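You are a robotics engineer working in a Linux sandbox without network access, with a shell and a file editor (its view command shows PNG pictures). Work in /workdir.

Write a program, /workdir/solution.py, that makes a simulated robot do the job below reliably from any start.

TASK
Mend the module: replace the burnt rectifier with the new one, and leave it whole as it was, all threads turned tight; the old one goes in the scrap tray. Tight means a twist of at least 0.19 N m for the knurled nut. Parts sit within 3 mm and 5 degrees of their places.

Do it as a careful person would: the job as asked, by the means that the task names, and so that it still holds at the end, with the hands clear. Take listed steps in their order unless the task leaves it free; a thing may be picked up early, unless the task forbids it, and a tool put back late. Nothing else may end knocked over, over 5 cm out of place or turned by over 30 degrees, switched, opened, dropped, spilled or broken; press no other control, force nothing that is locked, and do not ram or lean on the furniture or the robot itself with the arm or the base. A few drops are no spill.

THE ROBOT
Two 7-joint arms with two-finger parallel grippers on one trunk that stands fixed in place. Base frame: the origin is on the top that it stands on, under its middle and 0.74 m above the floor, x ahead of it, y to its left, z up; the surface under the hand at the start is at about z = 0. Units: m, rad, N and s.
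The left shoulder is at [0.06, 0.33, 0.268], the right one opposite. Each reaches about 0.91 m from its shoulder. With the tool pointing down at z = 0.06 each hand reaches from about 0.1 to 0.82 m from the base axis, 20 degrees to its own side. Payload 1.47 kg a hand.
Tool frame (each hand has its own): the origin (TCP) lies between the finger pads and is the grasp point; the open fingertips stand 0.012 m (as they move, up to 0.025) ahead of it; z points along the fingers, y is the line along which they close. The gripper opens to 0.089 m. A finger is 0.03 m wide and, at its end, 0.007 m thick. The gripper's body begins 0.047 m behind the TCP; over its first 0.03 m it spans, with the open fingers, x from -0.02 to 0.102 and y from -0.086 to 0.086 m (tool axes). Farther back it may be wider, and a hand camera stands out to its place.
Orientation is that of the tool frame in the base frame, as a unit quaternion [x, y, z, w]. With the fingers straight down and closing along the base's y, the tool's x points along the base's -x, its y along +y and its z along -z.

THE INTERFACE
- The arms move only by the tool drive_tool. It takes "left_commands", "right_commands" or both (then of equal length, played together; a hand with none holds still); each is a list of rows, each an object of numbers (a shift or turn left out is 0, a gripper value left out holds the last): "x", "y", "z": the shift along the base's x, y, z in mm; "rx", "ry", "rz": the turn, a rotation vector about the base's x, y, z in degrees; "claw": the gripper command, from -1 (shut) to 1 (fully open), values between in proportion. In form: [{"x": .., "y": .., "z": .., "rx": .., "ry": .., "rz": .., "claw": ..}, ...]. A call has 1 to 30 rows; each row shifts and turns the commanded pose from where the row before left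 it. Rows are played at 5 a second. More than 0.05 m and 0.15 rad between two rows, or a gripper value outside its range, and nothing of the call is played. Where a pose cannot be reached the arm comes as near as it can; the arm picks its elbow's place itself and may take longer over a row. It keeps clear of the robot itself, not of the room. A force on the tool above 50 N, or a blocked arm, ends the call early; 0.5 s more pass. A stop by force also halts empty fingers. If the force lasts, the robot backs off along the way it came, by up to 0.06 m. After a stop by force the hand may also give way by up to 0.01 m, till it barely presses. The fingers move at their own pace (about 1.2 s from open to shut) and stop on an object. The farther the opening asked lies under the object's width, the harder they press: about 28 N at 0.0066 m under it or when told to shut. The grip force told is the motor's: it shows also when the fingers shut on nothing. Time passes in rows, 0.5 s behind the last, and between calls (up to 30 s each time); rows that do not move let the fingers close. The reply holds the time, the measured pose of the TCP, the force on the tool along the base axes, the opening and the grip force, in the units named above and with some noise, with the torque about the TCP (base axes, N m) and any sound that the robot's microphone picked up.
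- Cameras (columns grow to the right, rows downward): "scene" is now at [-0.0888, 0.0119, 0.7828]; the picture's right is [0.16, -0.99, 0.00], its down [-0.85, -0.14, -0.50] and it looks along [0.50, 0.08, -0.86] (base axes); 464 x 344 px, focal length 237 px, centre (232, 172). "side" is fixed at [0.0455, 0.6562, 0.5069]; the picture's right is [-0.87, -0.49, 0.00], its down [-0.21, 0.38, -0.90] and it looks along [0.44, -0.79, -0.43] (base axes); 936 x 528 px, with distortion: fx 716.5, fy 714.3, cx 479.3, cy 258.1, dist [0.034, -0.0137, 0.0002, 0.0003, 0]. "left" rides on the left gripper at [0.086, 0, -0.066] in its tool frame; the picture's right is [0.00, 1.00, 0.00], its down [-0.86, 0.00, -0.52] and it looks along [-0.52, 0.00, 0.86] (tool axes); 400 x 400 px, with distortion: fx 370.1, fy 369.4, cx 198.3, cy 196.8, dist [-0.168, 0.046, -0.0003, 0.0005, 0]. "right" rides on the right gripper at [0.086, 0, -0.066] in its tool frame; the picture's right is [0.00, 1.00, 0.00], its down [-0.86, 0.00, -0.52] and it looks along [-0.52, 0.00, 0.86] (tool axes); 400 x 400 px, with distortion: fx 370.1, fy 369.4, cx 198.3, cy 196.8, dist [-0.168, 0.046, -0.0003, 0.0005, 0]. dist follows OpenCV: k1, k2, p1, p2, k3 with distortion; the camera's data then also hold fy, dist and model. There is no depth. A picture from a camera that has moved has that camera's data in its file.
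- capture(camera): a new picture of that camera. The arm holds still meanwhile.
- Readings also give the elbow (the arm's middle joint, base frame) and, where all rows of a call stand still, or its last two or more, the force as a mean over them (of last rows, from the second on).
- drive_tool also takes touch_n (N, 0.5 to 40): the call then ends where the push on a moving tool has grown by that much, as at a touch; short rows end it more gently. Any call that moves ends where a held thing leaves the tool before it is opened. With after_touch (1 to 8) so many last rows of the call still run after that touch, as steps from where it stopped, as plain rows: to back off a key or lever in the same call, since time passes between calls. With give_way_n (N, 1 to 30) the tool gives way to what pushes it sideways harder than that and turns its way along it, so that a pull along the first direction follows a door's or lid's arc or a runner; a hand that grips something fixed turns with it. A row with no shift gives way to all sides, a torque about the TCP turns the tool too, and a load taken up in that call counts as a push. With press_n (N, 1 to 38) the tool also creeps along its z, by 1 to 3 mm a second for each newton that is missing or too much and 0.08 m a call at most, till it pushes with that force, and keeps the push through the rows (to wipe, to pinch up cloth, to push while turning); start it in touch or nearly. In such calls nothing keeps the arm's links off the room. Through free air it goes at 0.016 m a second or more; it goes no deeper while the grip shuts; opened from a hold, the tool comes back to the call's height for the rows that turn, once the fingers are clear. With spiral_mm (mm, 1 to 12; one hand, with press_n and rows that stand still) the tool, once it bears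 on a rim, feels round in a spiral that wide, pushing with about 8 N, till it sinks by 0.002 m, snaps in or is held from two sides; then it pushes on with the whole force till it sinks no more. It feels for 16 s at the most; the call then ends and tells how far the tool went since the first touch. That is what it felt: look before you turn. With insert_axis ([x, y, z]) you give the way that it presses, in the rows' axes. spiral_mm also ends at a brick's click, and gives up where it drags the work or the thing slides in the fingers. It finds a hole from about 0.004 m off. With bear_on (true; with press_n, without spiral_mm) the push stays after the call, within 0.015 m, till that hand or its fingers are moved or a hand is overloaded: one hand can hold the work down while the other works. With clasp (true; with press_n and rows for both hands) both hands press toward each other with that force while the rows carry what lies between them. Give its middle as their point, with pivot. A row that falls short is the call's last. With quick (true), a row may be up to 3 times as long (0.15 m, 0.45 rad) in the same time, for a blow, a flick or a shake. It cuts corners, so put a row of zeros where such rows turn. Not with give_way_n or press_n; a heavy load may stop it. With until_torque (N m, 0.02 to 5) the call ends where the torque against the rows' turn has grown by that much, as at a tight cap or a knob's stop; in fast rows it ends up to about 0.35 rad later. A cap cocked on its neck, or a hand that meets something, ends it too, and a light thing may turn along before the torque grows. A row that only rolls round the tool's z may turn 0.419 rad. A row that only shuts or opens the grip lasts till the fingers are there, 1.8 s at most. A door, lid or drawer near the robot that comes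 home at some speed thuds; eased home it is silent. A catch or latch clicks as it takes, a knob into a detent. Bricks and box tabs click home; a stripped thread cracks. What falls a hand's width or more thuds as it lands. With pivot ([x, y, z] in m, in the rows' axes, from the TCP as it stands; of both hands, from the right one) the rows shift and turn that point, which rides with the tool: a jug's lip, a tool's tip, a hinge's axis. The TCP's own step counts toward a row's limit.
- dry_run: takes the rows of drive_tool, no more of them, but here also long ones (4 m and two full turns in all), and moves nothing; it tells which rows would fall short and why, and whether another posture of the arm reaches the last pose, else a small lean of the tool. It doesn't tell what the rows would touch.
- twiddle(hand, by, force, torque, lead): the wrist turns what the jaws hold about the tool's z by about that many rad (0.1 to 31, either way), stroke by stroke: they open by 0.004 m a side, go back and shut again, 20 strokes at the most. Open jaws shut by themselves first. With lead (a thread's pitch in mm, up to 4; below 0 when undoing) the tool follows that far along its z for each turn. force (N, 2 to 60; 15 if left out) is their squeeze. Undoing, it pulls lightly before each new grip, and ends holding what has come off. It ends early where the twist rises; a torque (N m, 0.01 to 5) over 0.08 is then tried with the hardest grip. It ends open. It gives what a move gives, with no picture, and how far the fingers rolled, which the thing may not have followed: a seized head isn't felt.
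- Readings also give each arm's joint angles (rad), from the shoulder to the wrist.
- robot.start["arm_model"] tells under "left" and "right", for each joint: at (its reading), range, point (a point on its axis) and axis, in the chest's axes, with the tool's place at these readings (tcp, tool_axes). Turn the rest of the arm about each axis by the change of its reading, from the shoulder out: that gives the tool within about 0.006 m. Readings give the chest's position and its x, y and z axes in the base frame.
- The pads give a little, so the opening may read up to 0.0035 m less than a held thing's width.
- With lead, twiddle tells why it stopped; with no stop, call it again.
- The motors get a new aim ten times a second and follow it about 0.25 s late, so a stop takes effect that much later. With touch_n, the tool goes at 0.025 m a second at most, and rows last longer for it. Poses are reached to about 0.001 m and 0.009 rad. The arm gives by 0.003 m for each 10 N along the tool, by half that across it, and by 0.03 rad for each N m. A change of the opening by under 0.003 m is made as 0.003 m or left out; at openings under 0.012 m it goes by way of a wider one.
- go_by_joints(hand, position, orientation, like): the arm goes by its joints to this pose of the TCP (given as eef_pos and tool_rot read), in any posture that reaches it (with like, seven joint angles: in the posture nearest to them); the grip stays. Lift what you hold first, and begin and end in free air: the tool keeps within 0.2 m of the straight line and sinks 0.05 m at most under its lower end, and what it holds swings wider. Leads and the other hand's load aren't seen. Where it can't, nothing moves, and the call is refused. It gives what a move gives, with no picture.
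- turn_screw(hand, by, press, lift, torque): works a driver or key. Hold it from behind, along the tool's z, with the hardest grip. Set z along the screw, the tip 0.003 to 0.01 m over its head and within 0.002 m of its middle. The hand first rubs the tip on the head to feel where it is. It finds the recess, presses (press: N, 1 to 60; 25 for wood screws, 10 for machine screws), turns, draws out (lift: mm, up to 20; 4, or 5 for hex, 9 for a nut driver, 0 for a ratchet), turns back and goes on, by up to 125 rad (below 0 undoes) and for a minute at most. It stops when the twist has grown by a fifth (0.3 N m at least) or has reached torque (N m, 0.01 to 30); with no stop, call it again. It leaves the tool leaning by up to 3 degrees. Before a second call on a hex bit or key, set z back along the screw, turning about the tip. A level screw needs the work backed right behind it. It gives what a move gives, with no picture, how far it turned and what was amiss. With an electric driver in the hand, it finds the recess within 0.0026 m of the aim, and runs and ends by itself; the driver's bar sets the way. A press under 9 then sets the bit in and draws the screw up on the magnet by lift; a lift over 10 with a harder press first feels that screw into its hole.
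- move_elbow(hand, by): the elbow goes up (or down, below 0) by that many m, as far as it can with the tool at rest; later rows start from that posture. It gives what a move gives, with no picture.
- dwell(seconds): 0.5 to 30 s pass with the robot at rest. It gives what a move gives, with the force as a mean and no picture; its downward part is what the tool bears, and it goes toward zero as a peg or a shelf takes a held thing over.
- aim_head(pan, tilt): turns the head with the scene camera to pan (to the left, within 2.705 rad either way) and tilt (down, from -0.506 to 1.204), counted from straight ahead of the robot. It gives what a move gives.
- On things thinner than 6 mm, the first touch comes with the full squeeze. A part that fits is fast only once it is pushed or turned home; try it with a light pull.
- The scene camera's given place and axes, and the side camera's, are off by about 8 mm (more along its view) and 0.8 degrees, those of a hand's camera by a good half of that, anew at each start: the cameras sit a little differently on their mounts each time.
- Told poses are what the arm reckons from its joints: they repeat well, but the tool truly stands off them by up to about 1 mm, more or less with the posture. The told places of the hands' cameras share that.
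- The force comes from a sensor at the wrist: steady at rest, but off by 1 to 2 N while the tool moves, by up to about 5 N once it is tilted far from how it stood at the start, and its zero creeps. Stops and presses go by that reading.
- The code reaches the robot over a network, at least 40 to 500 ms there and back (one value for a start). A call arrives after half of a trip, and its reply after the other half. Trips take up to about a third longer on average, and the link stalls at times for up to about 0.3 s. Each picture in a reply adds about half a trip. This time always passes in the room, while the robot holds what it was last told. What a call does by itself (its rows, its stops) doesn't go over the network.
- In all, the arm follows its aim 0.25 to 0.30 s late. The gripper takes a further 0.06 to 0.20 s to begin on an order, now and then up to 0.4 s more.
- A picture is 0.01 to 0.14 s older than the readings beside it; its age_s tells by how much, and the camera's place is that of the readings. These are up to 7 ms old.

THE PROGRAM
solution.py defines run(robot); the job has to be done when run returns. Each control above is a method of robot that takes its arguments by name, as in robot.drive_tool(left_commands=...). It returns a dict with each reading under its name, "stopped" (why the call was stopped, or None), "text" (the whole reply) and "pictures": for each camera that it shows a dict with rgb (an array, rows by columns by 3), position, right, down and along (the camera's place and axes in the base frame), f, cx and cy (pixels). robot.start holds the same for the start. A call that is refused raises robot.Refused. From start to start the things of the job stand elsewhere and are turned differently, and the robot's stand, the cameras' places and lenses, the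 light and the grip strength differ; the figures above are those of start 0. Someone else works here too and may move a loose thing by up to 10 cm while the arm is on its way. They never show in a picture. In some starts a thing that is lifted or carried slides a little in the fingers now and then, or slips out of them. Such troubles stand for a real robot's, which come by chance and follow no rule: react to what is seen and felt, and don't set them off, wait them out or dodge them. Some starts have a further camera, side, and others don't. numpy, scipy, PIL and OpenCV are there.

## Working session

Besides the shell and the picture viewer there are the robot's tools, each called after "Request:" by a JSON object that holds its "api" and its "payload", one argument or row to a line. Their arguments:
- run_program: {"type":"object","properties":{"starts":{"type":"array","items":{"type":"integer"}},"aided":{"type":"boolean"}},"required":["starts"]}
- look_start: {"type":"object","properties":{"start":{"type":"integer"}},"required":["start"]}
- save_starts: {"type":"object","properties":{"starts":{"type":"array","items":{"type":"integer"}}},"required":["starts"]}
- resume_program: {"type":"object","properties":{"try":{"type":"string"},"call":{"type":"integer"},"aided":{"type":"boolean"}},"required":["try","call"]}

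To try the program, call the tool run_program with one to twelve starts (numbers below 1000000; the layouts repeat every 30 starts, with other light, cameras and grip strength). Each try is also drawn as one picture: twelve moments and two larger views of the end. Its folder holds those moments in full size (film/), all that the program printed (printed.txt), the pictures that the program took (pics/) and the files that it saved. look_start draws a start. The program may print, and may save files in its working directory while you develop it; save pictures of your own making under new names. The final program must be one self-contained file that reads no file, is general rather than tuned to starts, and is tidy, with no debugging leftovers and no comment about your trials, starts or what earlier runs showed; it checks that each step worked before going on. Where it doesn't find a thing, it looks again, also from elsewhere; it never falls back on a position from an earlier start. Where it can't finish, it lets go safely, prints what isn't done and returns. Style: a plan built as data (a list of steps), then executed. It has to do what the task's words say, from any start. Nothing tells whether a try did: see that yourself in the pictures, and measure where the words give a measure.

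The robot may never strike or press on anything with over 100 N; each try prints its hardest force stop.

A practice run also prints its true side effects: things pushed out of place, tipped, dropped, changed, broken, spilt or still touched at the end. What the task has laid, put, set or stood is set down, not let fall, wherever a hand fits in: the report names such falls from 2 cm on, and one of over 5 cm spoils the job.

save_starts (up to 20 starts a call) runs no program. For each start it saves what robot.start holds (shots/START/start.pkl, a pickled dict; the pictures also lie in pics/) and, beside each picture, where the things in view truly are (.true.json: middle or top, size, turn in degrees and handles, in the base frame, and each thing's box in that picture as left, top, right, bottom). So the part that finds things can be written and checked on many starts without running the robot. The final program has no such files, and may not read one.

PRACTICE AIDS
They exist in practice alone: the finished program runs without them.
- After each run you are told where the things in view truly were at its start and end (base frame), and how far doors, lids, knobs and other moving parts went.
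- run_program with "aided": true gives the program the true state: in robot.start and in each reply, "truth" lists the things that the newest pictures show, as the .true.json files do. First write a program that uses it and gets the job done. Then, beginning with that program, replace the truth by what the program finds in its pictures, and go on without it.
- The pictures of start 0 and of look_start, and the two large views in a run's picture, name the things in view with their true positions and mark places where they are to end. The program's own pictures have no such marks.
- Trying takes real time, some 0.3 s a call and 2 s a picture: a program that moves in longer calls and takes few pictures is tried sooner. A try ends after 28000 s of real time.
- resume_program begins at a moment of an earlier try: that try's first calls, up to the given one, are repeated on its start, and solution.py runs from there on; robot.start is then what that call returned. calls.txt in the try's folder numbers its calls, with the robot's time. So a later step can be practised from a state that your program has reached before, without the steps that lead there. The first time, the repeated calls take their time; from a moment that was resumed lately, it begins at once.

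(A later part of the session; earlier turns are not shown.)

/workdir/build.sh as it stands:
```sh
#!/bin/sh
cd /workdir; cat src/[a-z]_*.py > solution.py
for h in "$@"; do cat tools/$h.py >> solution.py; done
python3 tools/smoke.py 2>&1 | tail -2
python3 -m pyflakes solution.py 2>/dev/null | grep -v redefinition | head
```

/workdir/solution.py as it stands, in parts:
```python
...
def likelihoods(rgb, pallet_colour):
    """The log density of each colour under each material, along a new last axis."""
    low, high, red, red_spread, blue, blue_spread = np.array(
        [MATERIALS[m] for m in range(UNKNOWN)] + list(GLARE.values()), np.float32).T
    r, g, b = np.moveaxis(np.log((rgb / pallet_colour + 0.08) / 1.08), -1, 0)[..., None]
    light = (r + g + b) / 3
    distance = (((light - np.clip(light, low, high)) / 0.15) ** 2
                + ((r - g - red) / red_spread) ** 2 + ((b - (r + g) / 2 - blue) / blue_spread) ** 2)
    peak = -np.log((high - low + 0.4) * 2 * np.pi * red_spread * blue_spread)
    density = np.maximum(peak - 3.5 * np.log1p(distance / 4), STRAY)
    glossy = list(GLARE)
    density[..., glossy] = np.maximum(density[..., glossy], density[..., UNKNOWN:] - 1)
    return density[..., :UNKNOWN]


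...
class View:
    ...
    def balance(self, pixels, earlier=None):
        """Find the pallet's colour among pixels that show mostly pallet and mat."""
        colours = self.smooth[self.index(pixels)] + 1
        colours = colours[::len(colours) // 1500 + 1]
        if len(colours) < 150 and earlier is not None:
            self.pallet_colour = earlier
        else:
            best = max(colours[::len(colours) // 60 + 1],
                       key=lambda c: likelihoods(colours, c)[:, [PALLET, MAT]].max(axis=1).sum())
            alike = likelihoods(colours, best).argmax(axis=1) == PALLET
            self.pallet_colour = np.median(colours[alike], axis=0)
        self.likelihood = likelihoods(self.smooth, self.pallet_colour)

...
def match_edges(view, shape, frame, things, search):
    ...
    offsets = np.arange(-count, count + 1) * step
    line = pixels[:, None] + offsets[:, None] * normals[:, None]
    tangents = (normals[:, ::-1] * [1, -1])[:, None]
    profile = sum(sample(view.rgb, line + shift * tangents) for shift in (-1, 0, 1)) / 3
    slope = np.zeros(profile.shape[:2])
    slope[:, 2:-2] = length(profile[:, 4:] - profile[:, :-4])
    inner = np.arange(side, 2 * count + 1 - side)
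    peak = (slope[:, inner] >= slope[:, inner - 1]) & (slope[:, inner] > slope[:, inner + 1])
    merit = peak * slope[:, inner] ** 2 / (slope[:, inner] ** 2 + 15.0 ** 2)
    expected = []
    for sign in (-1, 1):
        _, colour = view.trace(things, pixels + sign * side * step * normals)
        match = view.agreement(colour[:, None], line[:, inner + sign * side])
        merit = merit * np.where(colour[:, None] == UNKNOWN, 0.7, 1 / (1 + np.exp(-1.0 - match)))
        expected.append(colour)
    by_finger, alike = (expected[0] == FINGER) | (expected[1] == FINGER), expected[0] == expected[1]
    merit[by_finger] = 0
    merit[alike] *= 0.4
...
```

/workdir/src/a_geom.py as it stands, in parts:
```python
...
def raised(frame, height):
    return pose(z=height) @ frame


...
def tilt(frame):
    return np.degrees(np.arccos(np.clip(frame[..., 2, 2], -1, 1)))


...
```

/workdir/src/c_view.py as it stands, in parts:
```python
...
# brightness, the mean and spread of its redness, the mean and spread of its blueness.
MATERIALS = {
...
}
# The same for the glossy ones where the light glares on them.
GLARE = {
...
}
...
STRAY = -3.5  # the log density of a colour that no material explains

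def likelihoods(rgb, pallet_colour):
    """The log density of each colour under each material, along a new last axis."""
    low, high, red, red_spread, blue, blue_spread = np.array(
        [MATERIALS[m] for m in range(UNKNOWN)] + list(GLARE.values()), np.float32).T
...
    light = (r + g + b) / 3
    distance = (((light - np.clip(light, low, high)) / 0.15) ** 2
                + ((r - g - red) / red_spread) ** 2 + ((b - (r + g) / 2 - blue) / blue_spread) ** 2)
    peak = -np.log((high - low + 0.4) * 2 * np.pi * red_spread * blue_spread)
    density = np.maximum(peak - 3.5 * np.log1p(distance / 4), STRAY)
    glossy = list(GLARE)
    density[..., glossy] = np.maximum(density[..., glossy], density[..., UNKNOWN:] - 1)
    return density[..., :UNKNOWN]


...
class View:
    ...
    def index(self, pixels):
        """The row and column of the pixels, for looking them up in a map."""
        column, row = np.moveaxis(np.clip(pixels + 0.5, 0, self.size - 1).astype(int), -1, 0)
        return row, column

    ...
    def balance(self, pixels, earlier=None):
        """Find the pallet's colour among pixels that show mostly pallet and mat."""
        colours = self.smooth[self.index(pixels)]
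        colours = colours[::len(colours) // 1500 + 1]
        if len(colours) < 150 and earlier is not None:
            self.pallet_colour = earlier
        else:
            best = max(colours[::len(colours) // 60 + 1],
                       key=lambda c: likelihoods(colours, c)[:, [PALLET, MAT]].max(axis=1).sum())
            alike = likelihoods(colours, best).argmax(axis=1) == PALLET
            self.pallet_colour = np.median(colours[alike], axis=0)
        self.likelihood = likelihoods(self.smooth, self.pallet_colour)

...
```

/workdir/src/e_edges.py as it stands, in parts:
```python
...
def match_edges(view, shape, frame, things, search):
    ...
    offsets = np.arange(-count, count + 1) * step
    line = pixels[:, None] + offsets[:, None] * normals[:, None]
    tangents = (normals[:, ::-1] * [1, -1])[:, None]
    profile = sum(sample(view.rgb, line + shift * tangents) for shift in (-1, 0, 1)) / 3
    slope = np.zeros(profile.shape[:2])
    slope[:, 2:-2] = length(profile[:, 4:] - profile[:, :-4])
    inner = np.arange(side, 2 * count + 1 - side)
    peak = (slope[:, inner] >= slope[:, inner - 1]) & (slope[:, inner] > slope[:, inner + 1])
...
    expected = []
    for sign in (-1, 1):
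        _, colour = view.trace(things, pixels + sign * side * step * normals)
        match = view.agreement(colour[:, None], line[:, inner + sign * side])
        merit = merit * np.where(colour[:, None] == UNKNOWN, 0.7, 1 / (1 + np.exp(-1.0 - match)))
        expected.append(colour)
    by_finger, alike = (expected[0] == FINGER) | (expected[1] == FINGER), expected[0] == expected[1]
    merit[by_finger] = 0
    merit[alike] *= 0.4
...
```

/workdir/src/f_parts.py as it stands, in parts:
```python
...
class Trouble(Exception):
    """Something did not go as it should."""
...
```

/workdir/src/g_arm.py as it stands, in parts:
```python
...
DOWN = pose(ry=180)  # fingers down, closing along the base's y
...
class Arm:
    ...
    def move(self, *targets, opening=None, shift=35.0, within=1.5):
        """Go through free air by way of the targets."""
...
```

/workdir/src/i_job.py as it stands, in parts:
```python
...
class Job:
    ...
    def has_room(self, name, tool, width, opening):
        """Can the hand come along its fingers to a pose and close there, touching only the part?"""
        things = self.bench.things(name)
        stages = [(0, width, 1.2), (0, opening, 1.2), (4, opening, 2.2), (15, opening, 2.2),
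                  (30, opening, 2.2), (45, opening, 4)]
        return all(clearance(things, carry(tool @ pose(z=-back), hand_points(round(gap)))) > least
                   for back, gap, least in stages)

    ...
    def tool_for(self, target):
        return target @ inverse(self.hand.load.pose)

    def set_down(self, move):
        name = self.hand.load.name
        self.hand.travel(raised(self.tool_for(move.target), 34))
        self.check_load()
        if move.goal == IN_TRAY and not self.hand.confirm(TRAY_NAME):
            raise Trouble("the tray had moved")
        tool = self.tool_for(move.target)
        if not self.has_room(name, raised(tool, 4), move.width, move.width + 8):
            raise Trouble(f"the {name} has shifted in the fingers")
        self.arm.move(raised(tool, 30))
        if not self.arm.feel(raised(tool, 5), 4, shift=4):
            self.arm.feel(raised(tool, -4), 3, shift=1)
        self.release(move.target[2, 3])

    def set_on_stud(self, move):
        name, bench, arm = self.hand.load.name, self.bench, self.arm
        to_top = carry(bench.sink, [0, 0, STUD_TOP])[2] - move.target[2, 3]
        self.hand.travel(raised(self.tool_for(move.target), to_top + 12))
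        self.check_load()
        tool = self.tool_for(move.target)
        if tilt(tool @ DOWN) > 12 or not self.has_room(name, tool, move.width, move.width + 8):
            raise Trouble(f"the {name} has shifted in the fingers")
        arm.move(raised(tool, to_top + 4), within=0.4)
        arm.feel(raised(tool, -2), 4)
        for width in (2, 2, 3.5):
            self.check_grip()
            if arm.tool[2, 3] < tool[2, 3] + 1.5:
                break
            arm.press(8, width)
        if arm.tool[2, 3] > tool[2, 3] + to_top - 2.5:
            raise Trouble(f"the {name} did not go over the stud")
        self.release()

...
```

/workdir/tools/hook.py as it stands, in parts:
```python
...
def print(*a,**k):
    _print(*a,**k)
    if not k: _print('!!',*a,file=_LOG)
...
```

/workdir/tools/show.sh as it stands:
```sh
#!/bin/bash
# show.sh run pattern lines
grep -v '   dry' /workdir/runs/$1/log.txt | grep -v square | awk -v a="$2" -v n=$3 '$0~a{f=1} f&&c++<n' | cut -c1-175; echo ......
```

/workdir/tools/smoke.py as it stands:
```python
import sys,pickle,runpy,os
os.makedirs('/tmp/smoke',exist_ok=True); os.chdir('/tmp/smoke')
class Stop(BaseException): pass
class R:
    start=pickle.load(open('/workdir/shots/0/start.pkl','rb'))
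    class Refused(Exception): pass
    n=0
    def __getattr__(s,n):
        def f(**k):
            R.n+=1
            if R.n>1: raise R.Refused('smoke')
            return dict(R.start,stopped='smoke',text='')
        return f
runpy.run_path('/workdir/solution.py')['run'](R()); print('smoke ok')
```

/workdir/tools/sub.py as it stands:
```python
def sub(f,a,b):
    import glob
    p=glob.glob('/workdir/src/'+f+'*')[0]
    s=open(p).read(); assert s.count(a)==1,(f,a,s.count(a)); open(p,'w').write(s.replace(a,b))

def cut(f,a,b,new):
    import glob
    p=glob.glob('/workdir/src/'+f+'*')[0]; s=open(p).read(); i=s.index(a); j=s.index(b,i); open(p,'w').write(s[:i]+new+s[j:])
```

View /workdir/view/a.png

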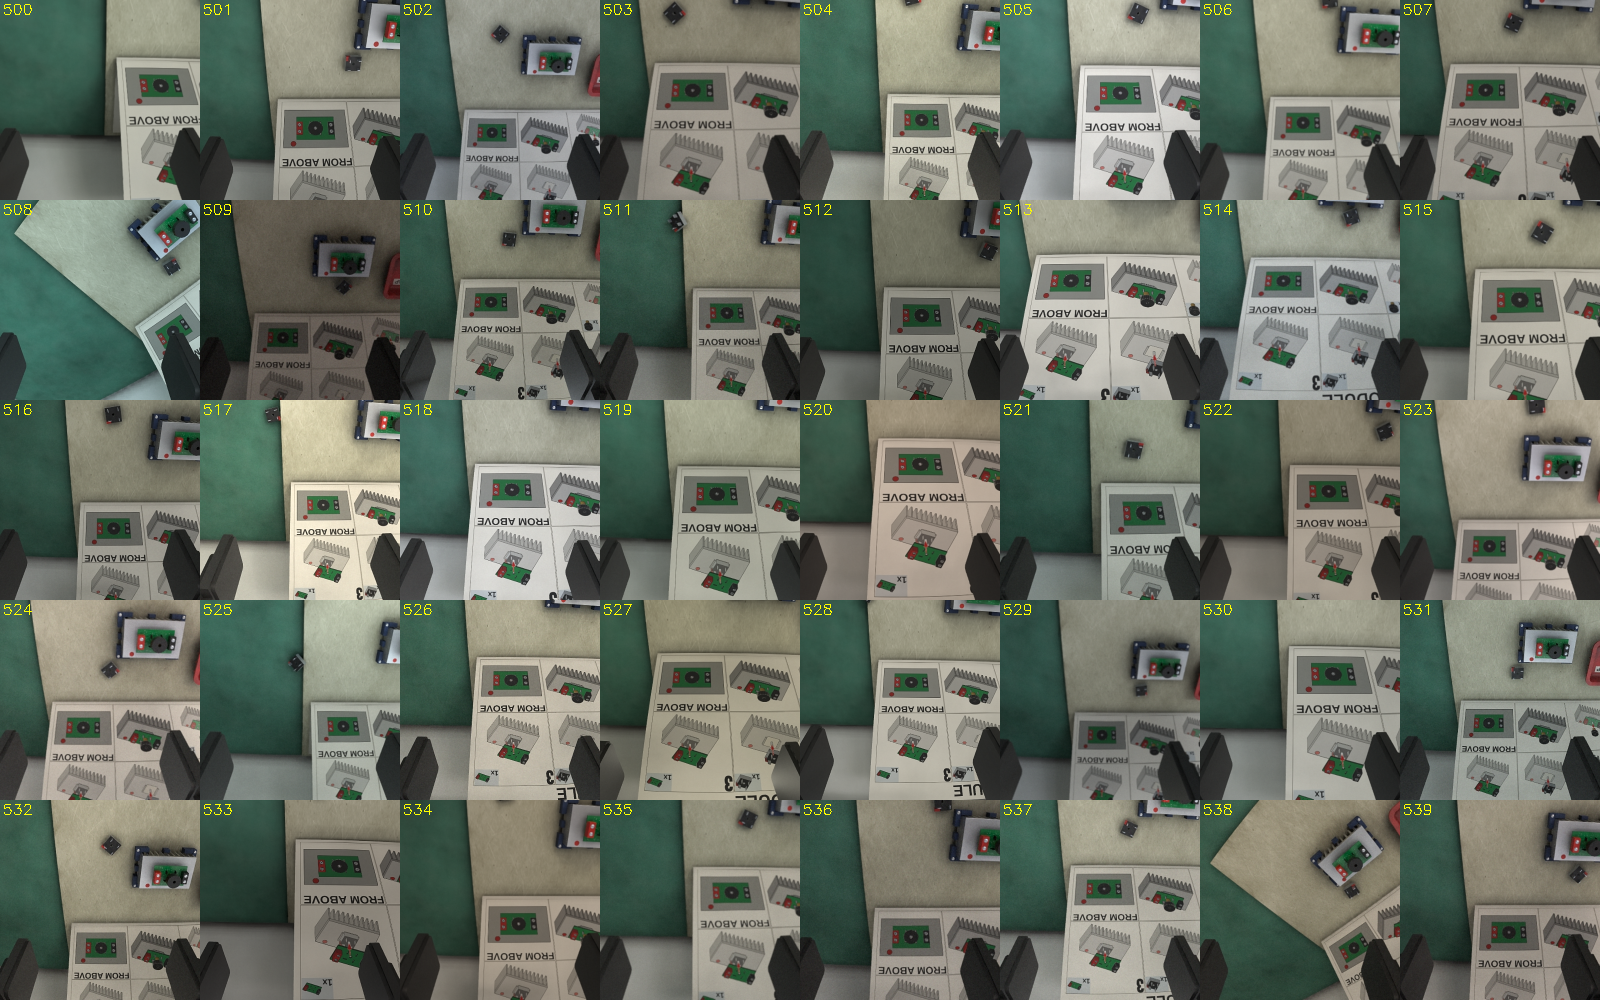

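```bash
cd /workdir && git status 2>/dev/null | head -1; mkdir -p backup && cp -r src backup/src_before_offset && python3 - <<'E'
exec(open('/workdir/tools/sub.py').read())
cut('c_','MATERIALS = {','STRAY =','''MATERIALS = {
    PALLET: (-0.67, 0.2, 0.00, 0.02, 0.00, 0.025),
    MAT: (-1.03, -0.2, -0.37, 0.066, 0.18, 0.04),
    METAL: (-0.62, 0.6, -0.03, 0.03, 0.13, 0.043),
    TAB: (-1.03, 0.6, -0.03, 0.058, 0.17, 0.048),
    BLACK: (-1.47, -0.8, -0.03, 0.045, 0.14, 0.045),
    BURNT: (-1.8, -0.76, 0.14, 0.07, -0.05, 0.052),
    RED: (-1.2, -0.28, 0.85, 0.235, -0.40, 0.145),
    GREEN: (-1.3, 0.0, -0.75, 0.33, 0.10, 0.092),
    BRASS: (-1.54, -0.28, 0.00, 0.33, -0.61, 0.175),
    NAVY: (-1.47, -0.48, -0.13, 0.045, 0.42, 0.09),
    PAD: (-0.57, 0.4, 0.00, 0.03, 0.10, 0.038),
    TRAY: (-1.38, -0.2, 0.61, 0.235, -0.18, 0.09),
    FINGER: (-1.56, -0.67, -0.02, 0.045, 0.09, 0.045),
}
# The same for the glossy ones where the light glares on them.
GLARE = {
    BLACK: (-0.8, -0.34, -0.02, 0.038, 0.11, 0.047),
    GREEN: (-0.3, 0.3, -0.21, 0.097, 0.11, 0.038),
}
PEDESTAL = 14.0  # with this added to sRGB values, a change of light only scales them
''')
sub('c_','np.log((rgb / pallet_colour + 0.08) / 1.08), -1, 0)[..., None]','np.log((rgb + PEDESTAL) / (pallet_colour + PEDESTAL)), -1, 0)[..., None]')
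sub('c_','''    r, g, b = np.moveaxis(np.log((rgb + PEDESTAL) / (pallet_colour + PEDESTAL)), -1, 0)[..., None]
''','''    ratio = (rgb + PEDESTAL) / (pallet_colour + PEDESTAL)
    r, g, b = np.moveaxis(np.log(ratio), -1, 0)[..., None]
''')
sub('c_','colours = self.smooth[self.index(pixels)] + 1','colours = self.smooth[self.index(pixels)]')
sub('e_','''    merit = peak * slope[:, inner] ** 2 / (slope[:, inner] ** 2 + 15.0 ** 2)
''','''    faint = 0.115 * (view.pallet_colour.mean() + PEDESTAL)
    merit = peak * slope[:, inner] ** 2 / (slope[:, inner] ** 2 + faint ** 2)
''')
E
sed -i 's/convincing(s),twin/convincing(s,0.45 if r["axes"] is None else 0.35),twin/' tools/t18.py
cat >> tools/t18.py <<'E'
from collections import defaultdict
D=defaultdict(list)
for r in R:
    if r[3][2]<5 and r[4][2]<5: D[r[0].split('/')[1] if 0 else r[1]+('H' if r[2] else '')].append([*r[3][:3],*r[4][:3]])
for k in sorted(D): print(k,len(D[k]),np.round(np.mean(D[k],0),2))
E
time python3 tools/t18.py 021 026
```

```text
021_start13/rec038_1.pkl new re hand old q1.42 s0.32 e1.9 t1 new q1.41 s0.30 e1.6 t1 guess e5.4 t0  accepted 
021_start14/rec028_1.pkl new re hand old q1.37 s0.31 e1.8 t1 new q1.36 s0.32 e2.0 t0 guess e0.9 t1  accepted 
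021_start14/rec045_1.pkl link b  old q2.05 s0.30 e2.8 t0 new q2.15 s0.30 e2.6 t0 guess e2.0 t0  accepted 
021_start14/rec051_1.pkl knurle  old q1.90 s0.45 e2.7 t3 new q2.07 s0.43 e3.5 t3 guess e0.7 t0 WRONG accepted 
021_start29/rec014_1.pkl knurle  old q2.09 s0.60 e3.5 t2 new q2.11 s0.53 e3.5 t2 guess e4.9 t0 WRONG accepted 
021_start29/rec034_1.pkl knurle  old q1.90 s0.65 e3.6 t1 new q1.99 s0.57 e4.1 t2 guess e2.0 t0 WRONG accepted 
021_start29/rec037_1.pkl knurle  old q0.77 s0.61 e3.2 t1 new q0.99 s0.61 e3.4 t1 guess e2.0 t0 WRONG accepted 
026_start13/rec020_1.pkl burnt  hand old q2.44 s0.35 e3.8 t2 new q2.40 s0.35 e3.7 t2 guess e1.7 t1 WRONG accepted 
026_start13/rec024_1.pkl new re hand old q1.34 s0.42 e0.6 t0 new q1.33 s0.37 e0.6 t0 guess e0.9 t0  accepted 
026_start24/rec025_1.pkl new re hand old q1.14 s0.24 e0.8 t0 new q1.34 s0.26 e0.7 t0 guess e0.8 t0  accepted 
026_start24/rec037_1.pkl knurle  old q1.62 s0.61 e0.6 t0 new q1.88 s0.44 e3.6 t3 guess e0.5 t0 WRONG accepted 
026_start27/rec014_1.pkl knurle hand old q1.11 s0.16 e1.0 t3 new q2.32 s0.27 e0.4 t3 guess e0.9 t1  accepted 
026_start27/rec037_1.pkl knurle  old q1.74 s0.54 e2.8 t2 new q1.62 s0.45 e3.4 t3 guess e1.0 t0 WRONG accepted 
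277 mean err old/new [1.32075887 1.34307281]
burnt  31 [2.27 0.72 1.14 2.4  0.74 1.17]
burnt H 10 [2.33 0.45 2.38 2.3  0.47 2.06]
knurle 106 [1.87 0.62 1.64 1.89 0.59 1.71]
knurleH 20 [1.9  0.53 1.08 2.09 0.55 1.06]
link b 55 [2.27 0.75 1.01 2.33 0.74 1.01]
link bH 21 [2.12 0.65 0.97 2.21 0.64 0.94]
new re 22 [2.22 0.73 0.97 2.31 0.73 1.06]
new reH 11 [1.18 0.5  1.16 1.26 0.52 1.13]
real	1m9.076s
user	2m9.542s
sys	0m1.654s
```

```bash
cd /workdir && ./build.sh hook | tail -1; rm -f log.txt; cat > tools/weak.sh <<'E'
#!/bin/bash
# weakest sightings and largest errors of each run
for r in /workdir/runs/$1*; do echo "$(basename $r): $(grep ' module' $r/log.txt | tail -1) $(tail -1 $r/log.txt | grep -o 'pics.*')"
python3 - $r <<'P'
import re,sys,numpy as np
R=[]
for l in open(sys.argv[1]+'/log.txt'):
    m=re.search(r'rec (\w+ \w+) (\[.*?\]) .* q([-\d.]+) s([\d.]+) l(\S+) err \[(.*?)\]',l)
    if m: R.append((float(m[4])+float(m[3])/10,m[1][:6],m[2],m[3],m[4],m[5],np.linalg.norm([float(x) for x in m[6].split()]),'H' if 'inhand' in l else ''))
f=lambda r:'%s%s%s q%s s%s l%s e%.1f'%(r[1],r[7],r[2],r[3],r[4],r[5],r[6])
print('   weakest:',' | '.join(f(r) for r in sorted(R)[:3])); print('   worst:  ',' | '.join(f(r) for r in sorted(R,key=lambda r:-r[6])[:3]))
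P
done
E
chmod +x tools/weak.sh
```

```text
smoke ok
```

Request:
{"api": "run_program", "payload": {
  "starts": [509,517,508,520,512,535],
  "aided": true
}}

```text
start 509: the program ran to its end; ended at 687 s after 223 calls; force stops 0; side effects: none; picture: runs/029_start509/film.png
truly, at the start (base frame, m): new rectifier middle [0.488, -0.009, 0.026], turned 51.0 degrees; link board middle [0.413, -0.02, 0.071], turned -90.0 degrees; knurled nut middle [0.413, -0.02, 0.08], turned -90.0 degrees; burnt rectifier middle [0.413, -0.02, 0.063], turned -90.0 degrees; scrap tray top [0.453, 0.145, 0.019], turned -90.0 degrees; heat sink middle [0.413, -0.02, 0.047], turned -90.0 degrees; scrap tray middle [0.453, 0.145, 0.029], turned -90.0 degrees; rework pallet middle [0.493, -0.02, 0.016], turned -90.0 degrees; leaflet middle [0.664, -0.02, 0.148], turned -90.0 degrees
truly, at the end (base frame, m): new rectifier middle [0.413, -0.02, 0.063], turned -91.0 degrees; link board middle [0.413, -0.02, 0.071], turned -91.0 degrees; knurled nut middle [0.413, -0.02, 0.08], turned -93.0 degrees; burnt rectifier middle [0.452, 0.147, 0.03], turned -80.0 degrees; scrap tray top [0.453, 0.145, 0.019], turned -90.0 degrees; heat sink middle [0.413, -0.02, 0.047], turned -90.0 degrees; rework pallet middle [0.493, -0.02, 0.016], turned -90.0 degrees; blue plug middle [0.382, 0.685, 0.007], turned -90.0 degrees; leaflet middle [0.664, -0.02, 0.148], turned -90.0 degrees
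The module is mended.

start 517: the program ran to its end; ended at 855 s after 306 calls; force stops 0; side effects: none; picture: runs/029_start517/film.png
truly, at the start (base frame, m): new rectifier middle [0.309, -0.217, 0.011], turned 12.0 degrees; link board middle [0.313, 0.03, 0.071], turned -90.0 degrees; knurled nut middle [0.313, 0.03, 0.08], turned -90.0 degrees; burnt rectifier middle [0.313, 0.03, 0.063], turned -90.0 degrees; scrap tray top [0.353, 0.195, 0.019], turned -90.0 degrees; scrap tray middle [0.353, 0.195, 0.029], turned -90.0 degrees; heat sink middle [0.313, 0.03, 0.047], turned -90.0 degrees; leaflet middle [0.564, 0.03, 0.148], turned -90.0 degrees; rework pallet middle [0.393, 0.03, 0.016], turned -90.0 degrees
truly, at the end (base frame, m): new rectifier middle [0.314, 0.03, 0.063], turned -90.0 degrees; link board middle [0.314, 0.03, 0.071], turned -90.0 degrees; knurled nut middle [0.313, 0.03, 0.08], turned -131.0 degrees; burnt rectifier middle [0.354, 0.194, 0.03], turned -89.0 degrees; scrap tray top [0.353, 0.196, 0.019], turned -90.0 degrees; heat sink middle [0.313, 0.03, 0.047], turned -90.0 degrees; rework pallet middle [0.393, 0.03, 0.016], turned -90.0 degrees; leaflet middle [0.564, 0.03, 0.148], turned -90.0 degrees; scrap tray middle [0.353, 0.196, 0.029], turned -90.0 degrees; blue plug middle [0.282, 0.735, 0.007], turned -90.0 degrees
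Trying to put the burnt rectifier in the scrap tray: the arm stopped: stopped in row 5 (right hand): the held thing left the tool; the commanded pose is now the measured one.
The burnt rectifier slipped out of the fingers.
Trying to put the burnt rectifier in the scrap tray: no grip on the burnt rectifier had room.
Trying to fit the new rectifier, red corner to red dot: the new rectifier has shifted in the fingers.
The module is mended.

start 508: the program ran to its end; ended at 727 s after 244 calls; force stops 0; side effects: none; picture: runs/029_start508/film.png
truly, at the start (base frame, m): new rectifier middle [0.467, -0.053, 0.026], turned 127.0 degrees; link board middle [0.377, -0.076, 0.071], turned -45.0 degrees; knurled nut middle [0.377, -0.076, 0.08], turned -45.0 degrees; burnt rectifier middle [0.377, -0.076, 0.063], turned -45.0 degrees; scrap tray top [0.289, 0.069, 0.019], turned -45.0 degrees; heat sink middle [0.377, -0.076, 0.047], turned -45.0 degrees; leaflet middle [0.554, 0.102, 0.148], turned -45.0 degrees; scrap tray middle [0.289, 0.069, 0.029], turned -45.0 degrees; rework pallet middle [0.433, -0.019, 0.016], turned -45.0 degrees
truly, at the end (base frame, m): new rectifier middle [0.377, -0.076, 0.063], turned -45.0 degrees; link board middle [0.377, -0.076, 0.071], turned -45.0 degrees; knurled nut middle [0.377, -0.076, 0.08], turned -59.0 degrees; burnt rectifier middle [0.288, 0.069, 0.03], turned -20.0 degrees; scrap tray top [0.288, 0.069, 0.019], turned -45.0 degrees; heat sink middle [0.377, -0.076, 0.047], turned -45.0 degrees; rework pallet middle [0.433, -0.019, 0.016], turned -45.0 degrees; scrap tray middle [0.288, 0.069, 0.029], turned -45.0 degrees; test meter middle [-0.005, 0.589, 0.07], turned -45.0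 degrees; leaflet middle [0.554, 0.102, 0.148], turned -45.0 degrees
Trying to fit the new rectifier, red corner to red dot: the new rectifier has shifted in the fingers.
Trying to fit the new rectifier, red corner to red dot: no grip on the new rectifier had room.
The module is mended.

start 520: the program ran to its end; ended at 657 s after 226 calls; force stops 0; side effects: none; picture: runs/029_start520/film.png
truly, at the start (base frame, m): new rectifier middle [0.308, -0.182, 0.026], turned 99.0 degrees; link board middle [0.263, -0.02, 0.071], turned -90.0 degrees; knurled nut middle [0.263, -0.02, 0.08], turned -90.0 degrees; burnt rectifier middle [0.263, -0.02, 0.063], turned -90.0 degrees; scrap tray top [0.303, 0.145, 0.019], turned -90.0 degrees; leaflet middle [0.514, -0.02, 0.148], turned -90.0 degrees; scrap tray middle [0.303, 0.145, 0.029], turned -90.0 degrees; heat sink middle [0.263, -0.02, 0.047], turned -90.0 degrees; rework pallet middle [0.343, -0.02, 0.016], turned -90.0 degrees
truly, at the end (base frame, m): new rectifier middle [0.263, -0.02, 0.063], turned -90.0 degrees; link board middle [0.263, -0.02, 0.071], turned -90.0 degrees; knurled nut middle [0.263, -0.02, 0.08], turned -104.0 degrees; burnt rectifier middle [0.303, 0.146, 0.03], turned -79.0 degrees; scrap tray top [0.303, 0.145, 0.019], turned -90.0 degrees; heat sink middle [0.263, -0.02, 0.047], turned -90.0 degrees; leaflet middle [0.514, -0.02, 0.148], turned -90.0 degrees; rework pallet middle [0.343, -0.02, 0.016], turned -90.0 degrees; blue plug middle [0.232, 0.685, 0.007], turned -90.0 degrees; scrap tray middle [0.303, 0.145, 0.029], turned -90.0 degrees; test meter middle [0.462, 0.72, 0.07], turned -90.0 degrees
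The module is mended.

start 512: the program ran to its end; ended at 638 s after 217 calls; force stops 0; side effects: none; picture: runs/029_start512/film.png
truly, at the start (base frame, m): new rectifier middle [0.435, -0.025, 0.026], turned 164.0 degrees; link board middle [0.363, -0.02, 0.071], turned -90.0 degrees; knurled nut middle [0.363, -0.02, 0.08], turned -90.0 degrees; burnt rectifier middle [0.363, -0.02, 0.063], turned -90.0 degrees; scrap tray top [0.403, 0.145, 0.019], turned -90.0 degrees; scrap tray middle [0.403, 0.145, 0.029], turned -90.0 degrees; heat sink middle [0.363, -0.02, 0.047], turned -90.0 degrees; leaflet middle [0.614, -0.02, 0.148], turned -90.0 degrees; rework pallet middle [0.443, -0.02, 0.016], turned -90.0 degrees
truly, at the end (base frame, m): new rectifier middle [0.363, -0.02, 0.063], turned -90.0 degrees; link board middle [0.363, -0.02, 0.071], turned -90.0 degrees; knurled nut middle [0.363, -0.02, 0.08], turned -118.0 degrees; burnt rectifier middle [0.402, 0.146, 0.03], turned -80.0 degrees; scrap tray top [0.403, 0.145, 0.019], turned -90.0 degrees; heat sink middle [0.363, -0.02, 0.047], turned -89.0 degrees; rework pallet middle [0.443, -0.02, 0.016], turned -90.0 degrees; leaflet middle [0.614, -0.02, 0.148], turned -90.0 degrees; blue plug middle [0.332, 0.685, 0.007], turned -90.0 degrees; scrap tray middle [0.403, 0.145, 0.029], turned -90.0 degrees
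The module is mended.

start 535: the program ran to its end; ended at 733 s after 223 calls; force stops 0; side effects: none; picture: runs/029_start535/film.png
truly, at the start (base frame, m): new rectifier middle [0.367, -0.124, 0.026], turned -112.0 degrees; link board middle [0.313, -0.02, 0.071], turned -90.0 degrees; knurled nut middle [0.313, -0.02, 0.08], turned -90.0 degrees; burnt rectifier middle [0.313, -0.02, 0.063], turned -90.0 degrees; scrap tray top [0.353, 0.145, 0.019], turned -90.0 degrees; leaflet middle [0.564, -0.02, 0.148], turned -90.0 degrees; scrap tray middle [0.353, 0.145, 0.029], turned -90.0 degrees; heat sink middle [0.313, -0.02, 0.047], turned -90.0 degrees; rework pallet middle [0.393, -0.02, 0.016], turned -90.0 degrees
truly, at the end (base frame, m): new rectifier middle [0.313, -0.019, 0.063], turned -89.0 degrees; link board middle [0.314, -0.019, 0.071], turned -89.0 degrees; knurled nut middle [0.313, -0.02, 0.08], turned -105.0 degrees; burnt rectifier middle [0.354, 0.147, 0.03], turned -80.0 degrees; scrap tray top [0.353, 0.145, 0.019], turned -90.0 degrees; heat sink middle [0.313, -0.02, 0.047], turned -89.0 degrees; rework pallet middle [0.393, -0.02, 0.016], turned -90.0 degrees; leaflet middle [0.564, -0.02, 0.148], turned -90.0 degrees; blue plug middle [0.282, 0.685, 0.007], turned -90.0 degrees; scrap tray middle [0.353, 0.145, 0.029], turned -90.0 degrees
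The module is mended.
```

```bash
cd /workdir && tools/weak.sh 027; grep -h "twiddle.*rose\|twiddle.*'by': 1\.\|HEARD" runs/027*/log.txt | sed 's/.*torque.: //' | awk '{print $1,$(NF-10),$(NF-9)}' | tr '\n' ';'
```

```text
027*:  grep: /workdir/runs/027*/log.txt: No such file or directory
tail: cannot open '/workdir/runs/027*/log.txt' for reading: No such file or directory
Traceback (most recent call last):
  File "<stdin>", line 3, in <module>
FileNotFoundError: [Errno 2] No such file or directory: '/workdir/runs/027*/log.txt'
grep: runs/027*/log.txt: No such file or directory
```

```bash
cd /workdir && tools/weak.sh 029; grep -h "twiddle.*rose\|twiddle.*'by': 1\.\|HEARD" runs/029*/log.txt | sed "s/.*'torque': //; s/} t.* w[0-9.]* / /; s/the twist.*/rose/" | tr '\n' ';'; echo; tools/show.sh 029_start508 '== fit the new' 32; tools/show.sh 029_start517 '== put the burnt' 62
```

```text
029_start508: !! The module is mended. pics 48 calls 244
   weakest: burnt H[20] q2.23 s0.42 linf e1.1 | new reH[24] q1.41 s0.55 linf e1.8 | link b[43] q1.55 s0.58 l7256 e0.9
   worst:   knurle[39] q1.59 s0.60 linf e3.1 | new reH[24] q1.41 s0.55 linf e1.8 | knurle[36] q1.93 s0.70 linf e1.8
029_start509: !! The module is mended. pics 43 calls 223
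   weakest: link bH[27] q2.01 s0.30 linf e2.3 | new reH[24] q1.23 s0.45 linf e2.0 | link bH[17] q2.01 s0.41 linf e0.8
   worst:   knurle[32] q1.96 s0.59 linf e2.6 | link bH[27] q2.01 s0.30 linf e2.3 | new reH[24] q1.23 s0.45 linf e2.0
029_start512: !! The module is mended. pics 43 calls 217
   weakest: link b[28] q2.13 s0.45 l8940 e2.5 | knurle[34] q1.55 s0.52 linf e1.3 | knurle[35] q1.55 s0.57 linf e0.8
   worst:   knurle[32] q1.95 s0.57 linf e2.8 | knurle[36] q1.49 s0.61 linf e2.6 | link b[28] q2.13 s0.45 l8940 e2.5
029_start517: !! The module is mended. pics 64 calls 306
   weakest: burnt [37] q1.91 s0.23 linf e7.0 | knurle[56] q1.70 s0.49 linf e1.3 | new re[10, 11] q1.50 s0.51 l2092 e1.2
   worst:   burnt [37] q1.91 s0.23 linf e7.0 | knurle[13] q1.98 s0.58 linf e1.9 | new reH[41] q1.34 s0.78 linf e1.9
029_start520: !! The module is mended. pics 44 calls 226
   weakest: knurleH[15] q2.27 s0.46 linf e0.5 | knurle[34] q1.93 s0.51 linf e1.4 | knurleH[31] q1.97 s0.54 linf e0.9
   worst:   knurle[32] q2.08 s0.71 linf e2.8 | knurle[37] q1.90 s0.56 linf e2.3 | knurle[14] q2.20 s0.54 linf e2.0
029_start535: !! The module is mended. pics 45 calls 223
   weakest: knurle[13] q1.88 s0.29 linf e1.1 | knurle[36] q1.44 s0.39 linf e0.5 | knurle[37] q1.76 s0.36 linf e3.3
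   worst:   knurle[37] q1.76 s0.36 linf e3.3 | burnt H[22] q2.34 s0.48 linf e3.3 | knurle[38] q1.43 s0.53 linf e2.4
0.3 2.094 rose;0.4 0.942 rose;0.3 2.025 rose;0.4 0.349 rose;0.3 2.217 rose;0.4 1.274 rose;0.3 2.094 rose;0.4 0.367 rose;0.3 1.484 rose;0.4 0.017 rose;0.3 2.199 rose;0.4 0.628 rose;
== fit the new rectifier, red corner to red dot call 116 cpu 22
 choose new rectifier fitted grip (0.0 -0.0 27.2 y180.0 t0.0) open 43 target (376.1 -76.1 53.0 y-45.2 t0.0)
   rec new rectifier [23] (466.7 -53.3 15.1 y127.1 t0.0) q2.65 s0.77 l1930 err [-0.3 -0.3 -0.4] yaw 0 tilt 0 
  #122 drive_tool {'touch_n': 5} t368 [468.3 -53.2  42.6] F [1.5, 1.1, 0.5] w42.4  
   rec new rectifier [24] (377.0 -77.7 93.7 y-45.4 t3.1) q1.41 s0.55 linf err [-0.4 -1.3  1.2] yaw -0 tilt 1 inhand d2.2
!! Trying to fit the new rectifier, red corner to red dot: the new rectifier has shifted in the fingers.
 choose new rectifier fitted None
  #130 drive_tool {'touch_n': 4} t390 [224.  -53.4  41.2] F [0.6, -0.1, 0.3] w28.3  stopped in row 23 (right hand): the force on the tool changed by as mu
!! Trying to fit the new rectifier, red corner to red dot: no grip on the new rectifier had room.
   rec new rectifier [26, 27] (223.8 -54.3 15.8 y-25.0 t0.3) q2.38 s0.70 l2648 err [-0.2 -0.3  0.3] yaw -0 tilt 0 
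 choose new rectifier fitted grip (0.0 -0.0 27.2 y180.0 t0.0) open 43 target (376.1 -76.1 53.0 y-45.2 t0.0)
   rec new rectifier [28] (223.5 -54.3 15.1 y-25.0 t0.0) q2.58 s0.73 l1718 err [-0.5 -0.3 -0.4] yaw -0 tilt 0 
  #154 drive_tool {'touch_n': 5} t424 [223.8 -54.1  42.4] F [0.7, 0.6, 0.0] w42.8  
   rec new rectifier [29] (376.5 -76.5 90.7 y-45.5 t0.8) q1.39 s0.60 linf err [ 0.4 -0.4  0.2] yaw -1 tilt 0 inhand d0.3
  #163 drive_tool {'touch_n': 4} t442 [376.9 -74.9  80.6] F [0.3, 0.6, 0.2] w28.3  stopped in row 22 (right hand): the force on the tool changed by as mu
   rec new rectifier [30] (375.8 -75.4 53.4 y-45.5 t0.0) q2.10 s0.73 l1628 err [-0.2 -0.4 -0.1] yaw -0 tilt 0 
== fit the link board call 166 cpu 29
 choose link board fitted grip (0.0 0.0 23.0 y-90.0 t0.0) open 80 target (376.1 -76.1 64.0 y-45.5 t0.0)
   rec link board [31] (481.7 -175.0 15.3 y-60.7 t0.3) q2.67 s0.87 l10871 err [-0.3 -1.   0.3] yaw -1 tilt 0 
  #172 drive_tool {'touch_n': 5} t456 [ 481.5 -174.7   38.9] F [0.7, 0.2, -0.2] w80.0  
   rec link board [32] (376.2 -75.5 90.4 y-45.5 t0.2) q2.23 s0.58 linf err [-0.8 -0.5  0.4] yaw -0 tilt 0 inhand d-1.1
  #179 drive_tool {'touch_n': 4} t470 [376.4 -76.6  88.5] F [0.6, 0.5, 0.5] w65.9  stopped in row 14 (right hand): the force on the tool changed by as mu
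   rec link board [33] (376.3 -76.2 64.3 y-45.5 t0.1) q2.32 s0.74 l8664 err [-0.7 -0.2  0.3] yaw -1 tilt 0 
== set the nut on the stud call 182 cpu 30
 choose knurled nut fitted grip (0.0 0.0 43.3 y-165.0 t0.0) open 40 target (376.1 -76.1 71.9 y44.8 t0.0)
   rec knurled nut [34] (303.4 -153.8 15.0 y35.3 t0.2) q2.12 s0.69 linf err [-0.5 -0.8 -0.5] yaw 53 tilt 0 
  #189 drive_tool {'touch_n': 5} t483 [ 304.1 -153.7   58.4] F [1.0, 0.5, 0.2] w40.1  
   rec knurled nut [35] (376.3 -75.4 91.8 y44.9 t0.7) q2.15 s0.76 linf err [ 0.2 -0.5  0.2] yaw 58 tilt 0 inhand d0.5
  #198 drive_tool {'touch_n': 4} t498 [376.3 -75.9 114.2] F [0.6, 0.6, 0.4] w24.9  stopped in row 9 (right hand): the force on the tool changed by as muc
   rec knurled nut [36] (375.1 -76.9 70.1 y44.7 t1.1) q1.93 s0.70 linf err [-0.6 -0.9 -1.4] yaw 57 tilt 0 
== tighten the nut call 201 cpu 32
   rec knurled nut [37] (376.0 -76.0 71.7 y44.8 t0.1) q1.62 s0.78 linf err [-0.   0.   0.2] yaw 57 tilt 0 
......
== put the burnt rectifier in the scrap tray call 103 cpu 41
 choose burnt rectifier in the tray grip (-0.0 0.0 27.2 y0.0 t0.0) open 43 target (352.2 195.4 19.1 y-80.0 t0.0)
   rec burnt rectifier [21] (311.9 30.1 53.7 y-90.5 t0.1) q2.59 s0.85 linf err [-0.1  1.1  0.2] yaw -0 tilt 0 
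  #110 drive_tool {'touch_n': 5} t372 [312.   30.1  81.3] F [0.1, -0.6, 0.6] w42.8  
  #113 drive_tool {} t377 [339.  142.1 108.5] F [0.0, -0.6, 0.4] w0.0  stopped in row 5 (right hand): the held thing left the tool; the comma
!! Trying to put the burnt rectifier in the scrap tray: the arm stopped: stopped in row 5 (right hand): the held thing left the tool; the commanded pose is now the measured on
!! The burnt rectifier slipped out of the fingers.
   rec new rectifier [23] (308.1 -216.8 -0.1 y10.9 t0.0) q1.82 s0.50 l1173 err [-0.9  0.2 -0.6] yaw -1 tilt 0 
   rec knurled nut [25] (205.5 77.7 15.0 y-2.5 t0.2) q1.75 s0.69 linf err [-0.5  0.6 -0.5] yaw 55 tilt 0 
   rec link board [27] (186.6 -24.3 15.1 y-79.8 t0.1) q2.58 s0.77 l8670 err [-0.5 -0.3  0.1] yaw 0 tilt 0 
   rec burnt rectifier [29, 30] (330.3 110.7 29.6 y-112.3 t90.1) q2.48 s0.67 linf err [-0.7  0.4  0.6] yaw 154 tilt 90 
 choose burnt rectifier in the tray None
  #140 drive_tool {'touch_n': 3} t420 [339.4 112.9  67.6] F [0.1, -0.3, 0.4] w0.0  stopped in row 19 (right hand): the force on the tool changed by as mu
  #141 drive_tool {'press_n': 4} t425 [376.4 103.2  67.8] F [-1.4, -0.2, 3.7] w0.0  
!! Trying to put the burnt rectifier in the scrap tray: no grip on the burnt rectifier had room.
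   rec burnt rectifier [32, 33] (366.4 100.0 29.5 y-112.3 t90.0) q2.35 s0.77 linf err [-0.5  0.7  0.5] yaw 161 tilt 90 
 choose burnt rectifier in the tray grip (21.4 0.0 9.3 y0.0 t80.0) open 36 target (352.2 188.6 28.3 y-90.0 t40.0)
   rec burnt rectifier [34] (366.6 100.3 29.4 y-112.2 t90.0) q2.70 s0.76 linf err [-0.3  1.   0.4] yaw 161 tilt 90 
  #161 drive_tool {'touch_n': 5} t457 [371.  108.3  50.1] F [-0.3, -0.5, 0.5] w35.1  
   rec burnt rectifier [35] (352.1 187.5 61.4 y-90.4 t40.1) q2.30 s0.67 linf err [-1.   0.3  0.5] yaw -0 tilt 40 inhand d-0.3
   rec scrap tray [36] (352.1 196.0 15.3 y-90.2 t0.0) q2.05 s0.80 l12154 err [-0.9 -0.   0.3] yaw -0 tilt 0 
  #168 drive_tool {'touch_n': 4} t470 [354.3 178.2  54.1] F [-0.4, -0.8, 0.0] w28.4  
  #169 drive_tool {'touch_n': 3} t472 [354.4 178.8  49. ] F [-0.1, -0.9, 0.7] w28.4  stopped in row 8 (right hand): the force on the tool changed by as muc
   rec burnt rectifier [37] (353.8 190.3 28.3 y-88.2 t40.2) q1.91 s0.23 linf err [-0.5  3.1  6.3] yaw 1 tilt 0 
   rec burnt rectifier [38, 39] (353.5 193.9 18.7 y-89.4 t0.5) q2.36 s0.75 linf err [-0.5 -0.1 -0.8] yaw -0 tilt 0 
== fit the new rectifier, red corner to red dot call 178 cpu 60
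 choose new rectifier fitted grip (-0.0 -6.0 29.0 y-90.0 t0.0) open 43 target (312.2 30.3 53.0 y-90.1 t0.0)
   rec new rectifier [40] (308.3 -217.1 -0.1 y12.1 t0.0) q2.30 s0.69 l1045 err [-0.7 -0.1 -0.6] yaw 0 tilt 0 
  #188 drive_tool {'touch_n': 5} t498 [ 309.5 -222.7   28.8] F [0.2, -0.8, 0.2] w42.8  
   rec new rectifier [41] (313.1 31.4 93.1 y-90.1 t1.2) q1.34 s0.78 linf err [0.9 0.3 1.6] yaw -0 tilt 0 inhand d1.6
!! Trying to fit the new rectifier, red corner to red dot: the new rectifier has shifted in the fingers.
 choose new rectifier fitted grip (0.3 -6.3 27.6 y-90.0 t1.3) open 28 target (309.8 -97.5 15.1 y-100.0 t0.0)
   rec new rectifier [42] (309.2 -97.8 49.6 y-100.0 t0.8) q2.11 s0.78 linf err [0.4 0.2 1.1] yaw -0 tilt 1 inhand d0.3
  #198 drive_tool {'touch_n': 4} t516 [303.6 -96.1  47.4] F [0.1, -0.5, 0.1] w28.4  
  #199 drive_tool {'touch_n': 3} t517 [303.7 -95.8  43.9] F [-0.1, -1.1, 0.8] w28.4  stopped in row 6 (right hand): the force on the tool changed by as muc
   rec new rectifier [43] (308.4 -96.6 15.2 y-100.2 t0.4) q2.57 s0.77 l1168 err [-0.5  0.3 -0.3] yaw -0 tilt 0 
 choose new rectifier fitted grip (-0.0 0.0 27.2 y0.0 t0.0) open 43 target (312.2 30.3 53.0 y-90.1 t0.0)
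   rec new rectifier [44] (308.4 -96.4 15.2 y-100.1 t0.4) q2.76 s0.81 l1392 err [-0.5  0.6 -0.3] yaw -0 tilt 0 
  #209 drive_tool {'touch_n': 5} t532 [309.  -96.6  42.2] F [-0.2, -0.4, 0.1] w43.3  
   rec new rectifier [45] (312.3 29.9 90.6 y-90.2 t0.5) q1.19 s0.76 linf err [-0.7  0.   0.1] yaw -0 tilt 1 inhand d0.1
  #218 drive_tool {'touch_n': 4} t550 [313.   30.4  80.1] F [-0.2, -0.8, 0.7] w28.4  stopped in row 22 (right hand): the force on the tool changed by as mu
   rec new rectifier [46] (312.5 31.4 53.8 y-90.1 t0.6) q2.10 s0.85 l1508 err [-0.6  1.3  0.3] yaw -0 tilt 0 
== fit the link board call 221 cpu 64
 choose link board fitted grip (0.0 0.0 23.0 y-90.0 t0.0) open 80 target (312.2 30.3 64.0 y-90.1 t0.0)
   rec link board [47] (186.6 -24.3 15.1 y-79.8 t0.1) q2.69 s0.89 l10052 err [-0.4 -0.3  0.1] yaw 0 tilt 0 
  #227 drive_tool {'touch_n': 5} t563 [186.6 -24.   38.6] F [0.1, -0.6, 0.6] w79.7  
   rec link board [48] (313.0 30.1 91.2 y-89.7 t0.9) q2.19 s0.68 linf err [-0.1  0.1  0.2] yaw 0 tilt 1 inhand d-0.3
  #237 drive_tool {'touch_n': 4} t581 [311.7  30.8  87.4] F [-0.4, -1.1, 0.9] w65.9  stopped in row 14 (right hand): the force on the tool changed by as mu
   rec link board [49] (312.1 30.9 64.1 y-90.6 t0.2) q2.30 s0.75 l7405 err [-0.9 -0.1  0.1] yaw -1 tilt 0 
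== set the nut on the stud call 240 cpu 65
 choose knurled nut fitted grip (-0.0 0.0 43.3 y-75.0 t0.0) open 40 target (312.2 30.3 71.9 y-30.1 t0.0)
   rec knurled nut [50] (205.4 77.5 15.0 y0.1 t0.2) q1.83 s0.73 linf err [-0.6  0.5 -0.5] yaw 58 tilt 0 
  #246 drive_tool {'touch_n': 5} t595 [205.3  76.6  57.9] F [-0.1, -0.4, 0.5] w40.0  
   rec knurled nut [51] (311.7 29.6 91.1 y-30.1 t1.0) q2.22 s0.69 linf err [-0.3  0.4 -0.4] yaw 51 tilt 1 inhand d0.1
  #255 drive_tool {'touch_n': 4} t609 [312.6  31.4 120.9] F [-0.2, -0.9, 0.1] w24.4  stopped in row 6 (right hand): the force on the tool changed by as muc
  #256 drive_tool {'press_n': 8, 'spiral_mm': 2} t627 [313.2  30.1 113.9] F [1.1, 3.0, 6.4] w23.9  
   rec knurled nut [52] (312.5 30.2 71.4 y-30.5 t0.3) q1.69 s0.68 linf err [-0.4  0.2 -0.1] yaw 53 tilt 0 
== tighten the nut call 261 cpu 67
   rec knurled nut [53] (312.2 29.8 70.3 y-24.7 t0.1) q2.03 s0.68 linf err [-0.8 -0.2 -1.2] yaw 58 tilt 0 
  #266 drive_tool {'touch_n': 5} t641 [311.5  29.4 113.3] F [0.0, -0.8, 0.5] w38.4  
  #267 twiddle {'by': 31, 'force': 20, 'lead': 0.8, 'torque': 0.3} t705 [313.6  29.4 109.9] F [0.3, -0.7, 0.7] w38.8 18.326 
   rec knurled nut [54] (312.1 29.5 67.5 y-23.1 t0.9) q1.85 s0.57 linf err [-0.9 -0.7 -1. ] yaw 31 tilt 0 
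......
```

```bash
cd /workdir && python3 - <<'E'
exec(open('/workdir/tools/sub.py').read())
sub('i_','''        tool = self.tool_for(move.target)
        if not self.has_room(name, raised(tool, 4), move.width, move.width + 8):
            raise Trouble(f"the {name} has shifted in the fingers")
''','''        tool = self.tool_for(move.target)
        if not self.has_room(name, raised(tool, 4), move.width, move.width + 8):
            raise Trouble(f"the {name} sits too badly in the fingers to be set down")
''')
sub('i_','''        if tilt(tool @ DOWN) > 12 or not self.has_room(name, tool, move.width, move.width + 8):
            raise Trouble(f"the {name} has shifted in the fingers")
''','''        roomy = self.has_room(name, raised(tool, 2.5), move.width, move.width + 8)
        if tilt(tool @ DOWN) > 12 or not roomy:
            raise Trouble(f"the {name} sits too badly in the fingers to be fitted")
''')
E
cat tools/x_stress.py; cat tools/st.sh; ./build.sh hook x_stress | tail -1; rm -f log.txt
```

```text
# ---- practice only: drop parts round the module on purpose to exercise the recoveries
import random as _rnd
_rnd.seed(int(_time.time()*1000))
_wrap(Bench,'way_out',lambda r,b,n:_log(' SLIDE',n,_p(b.where[n]),np.round(r)))
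_DEAD=set(); _TILT=0.25
def _drop(job,name):
    job.find(name)
    if not job.holds(name):
        move=job.choose(name,ASIDE); job.take(name,move)
    arm,hand,b=job.arm,job.hand,job.bench
    for _ in range(50):
        a,r=_rnd.uniform(150,390),_rnd.uniform(5,95)
        p=carry(b.sink@pose(rz=a),[r,0,_rnd.uniform(66,80)])
        lean=_rnd.uniform(-40,40) if _rnd.random()<_TILT else 0
        tool=arm.upright_at(p,_rnd.uniform(-120,120))@pose(ry=lean)
        tool=raised(tool,p[2]-carry(tool@hand.load.pose,PARTS[name].shape.corners)[:,2].min())
        if hand.is_free(raised(tool,8),arm.opening+12) and arm.reaches(tool): break
    hand.travel(tool); v=_rnd.choice([0,8,20])*carry(pose(rz=a),[1,0,0])*_rnd.choice([-1,1]); v=dict(x=v[0],y=v[1])
    arm.drive([{**v,**arm.claw(arm.opening+14)},v,v,{},{}]); arm.aim=arm.tool
    _log('DROP',name,'r%.0f a%.0f lean%.0f'%(r,a,lean))
def _stress(job,names,count):
    for i in range(count):
        live=[n for n in names if n not in _DEAD]
        if not live: break
        name=live[i%len(live)]; c0=_CALLS[0]
        try: _drop(job,name)
        except Exception as e: _log('harness',repr(e)); attempt(job,RECOVER); continue
        attempt(job,RECOVER)
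        if name==OLD_NAME: ok=carry_out(job,SCRAP)
        else: ok=carry_out(job,Step('aside '+name,Job.bring,(name,ASIDE)))
        _log('RESULT',name,ok,_CALLS[0]-c0)
        if not ok: _DEAD.add(name)
def _s(*n): return Step('stress',_stress,n)
PLAN=PREPARE+OPEN+[SCRAP,_s([NEW_NAME,NUT_NAME,BOARD_NAME,OLD_NAME],12)]+CLOSE
_print0=print
def print(*a,**k):
    if str(a[0]).startswith(('Not done','The module')): _print0(str(a[0])[:70])
    else: _log('!!',*a)
#!/bin/bash
# st.sh runprefix : compact stress summary
for d in /workdir/runs/$1_start*; do echo "#### $d"; grep -E '^(DROP|RESULT|!!|harness| SLIDE|== (fit|tigh|take))' $d/log.txt | grep -v 'slipped out' | sed 's/Trying to [^:]*: //' | cut -c1-110 | uniq -c | awk '{n=$1; $1=""; printf "%s%s%s", (n>1? n"x":""), $0, ($2=="RESULT"? "\n":" |")}'; echo; done
smoke ok
```

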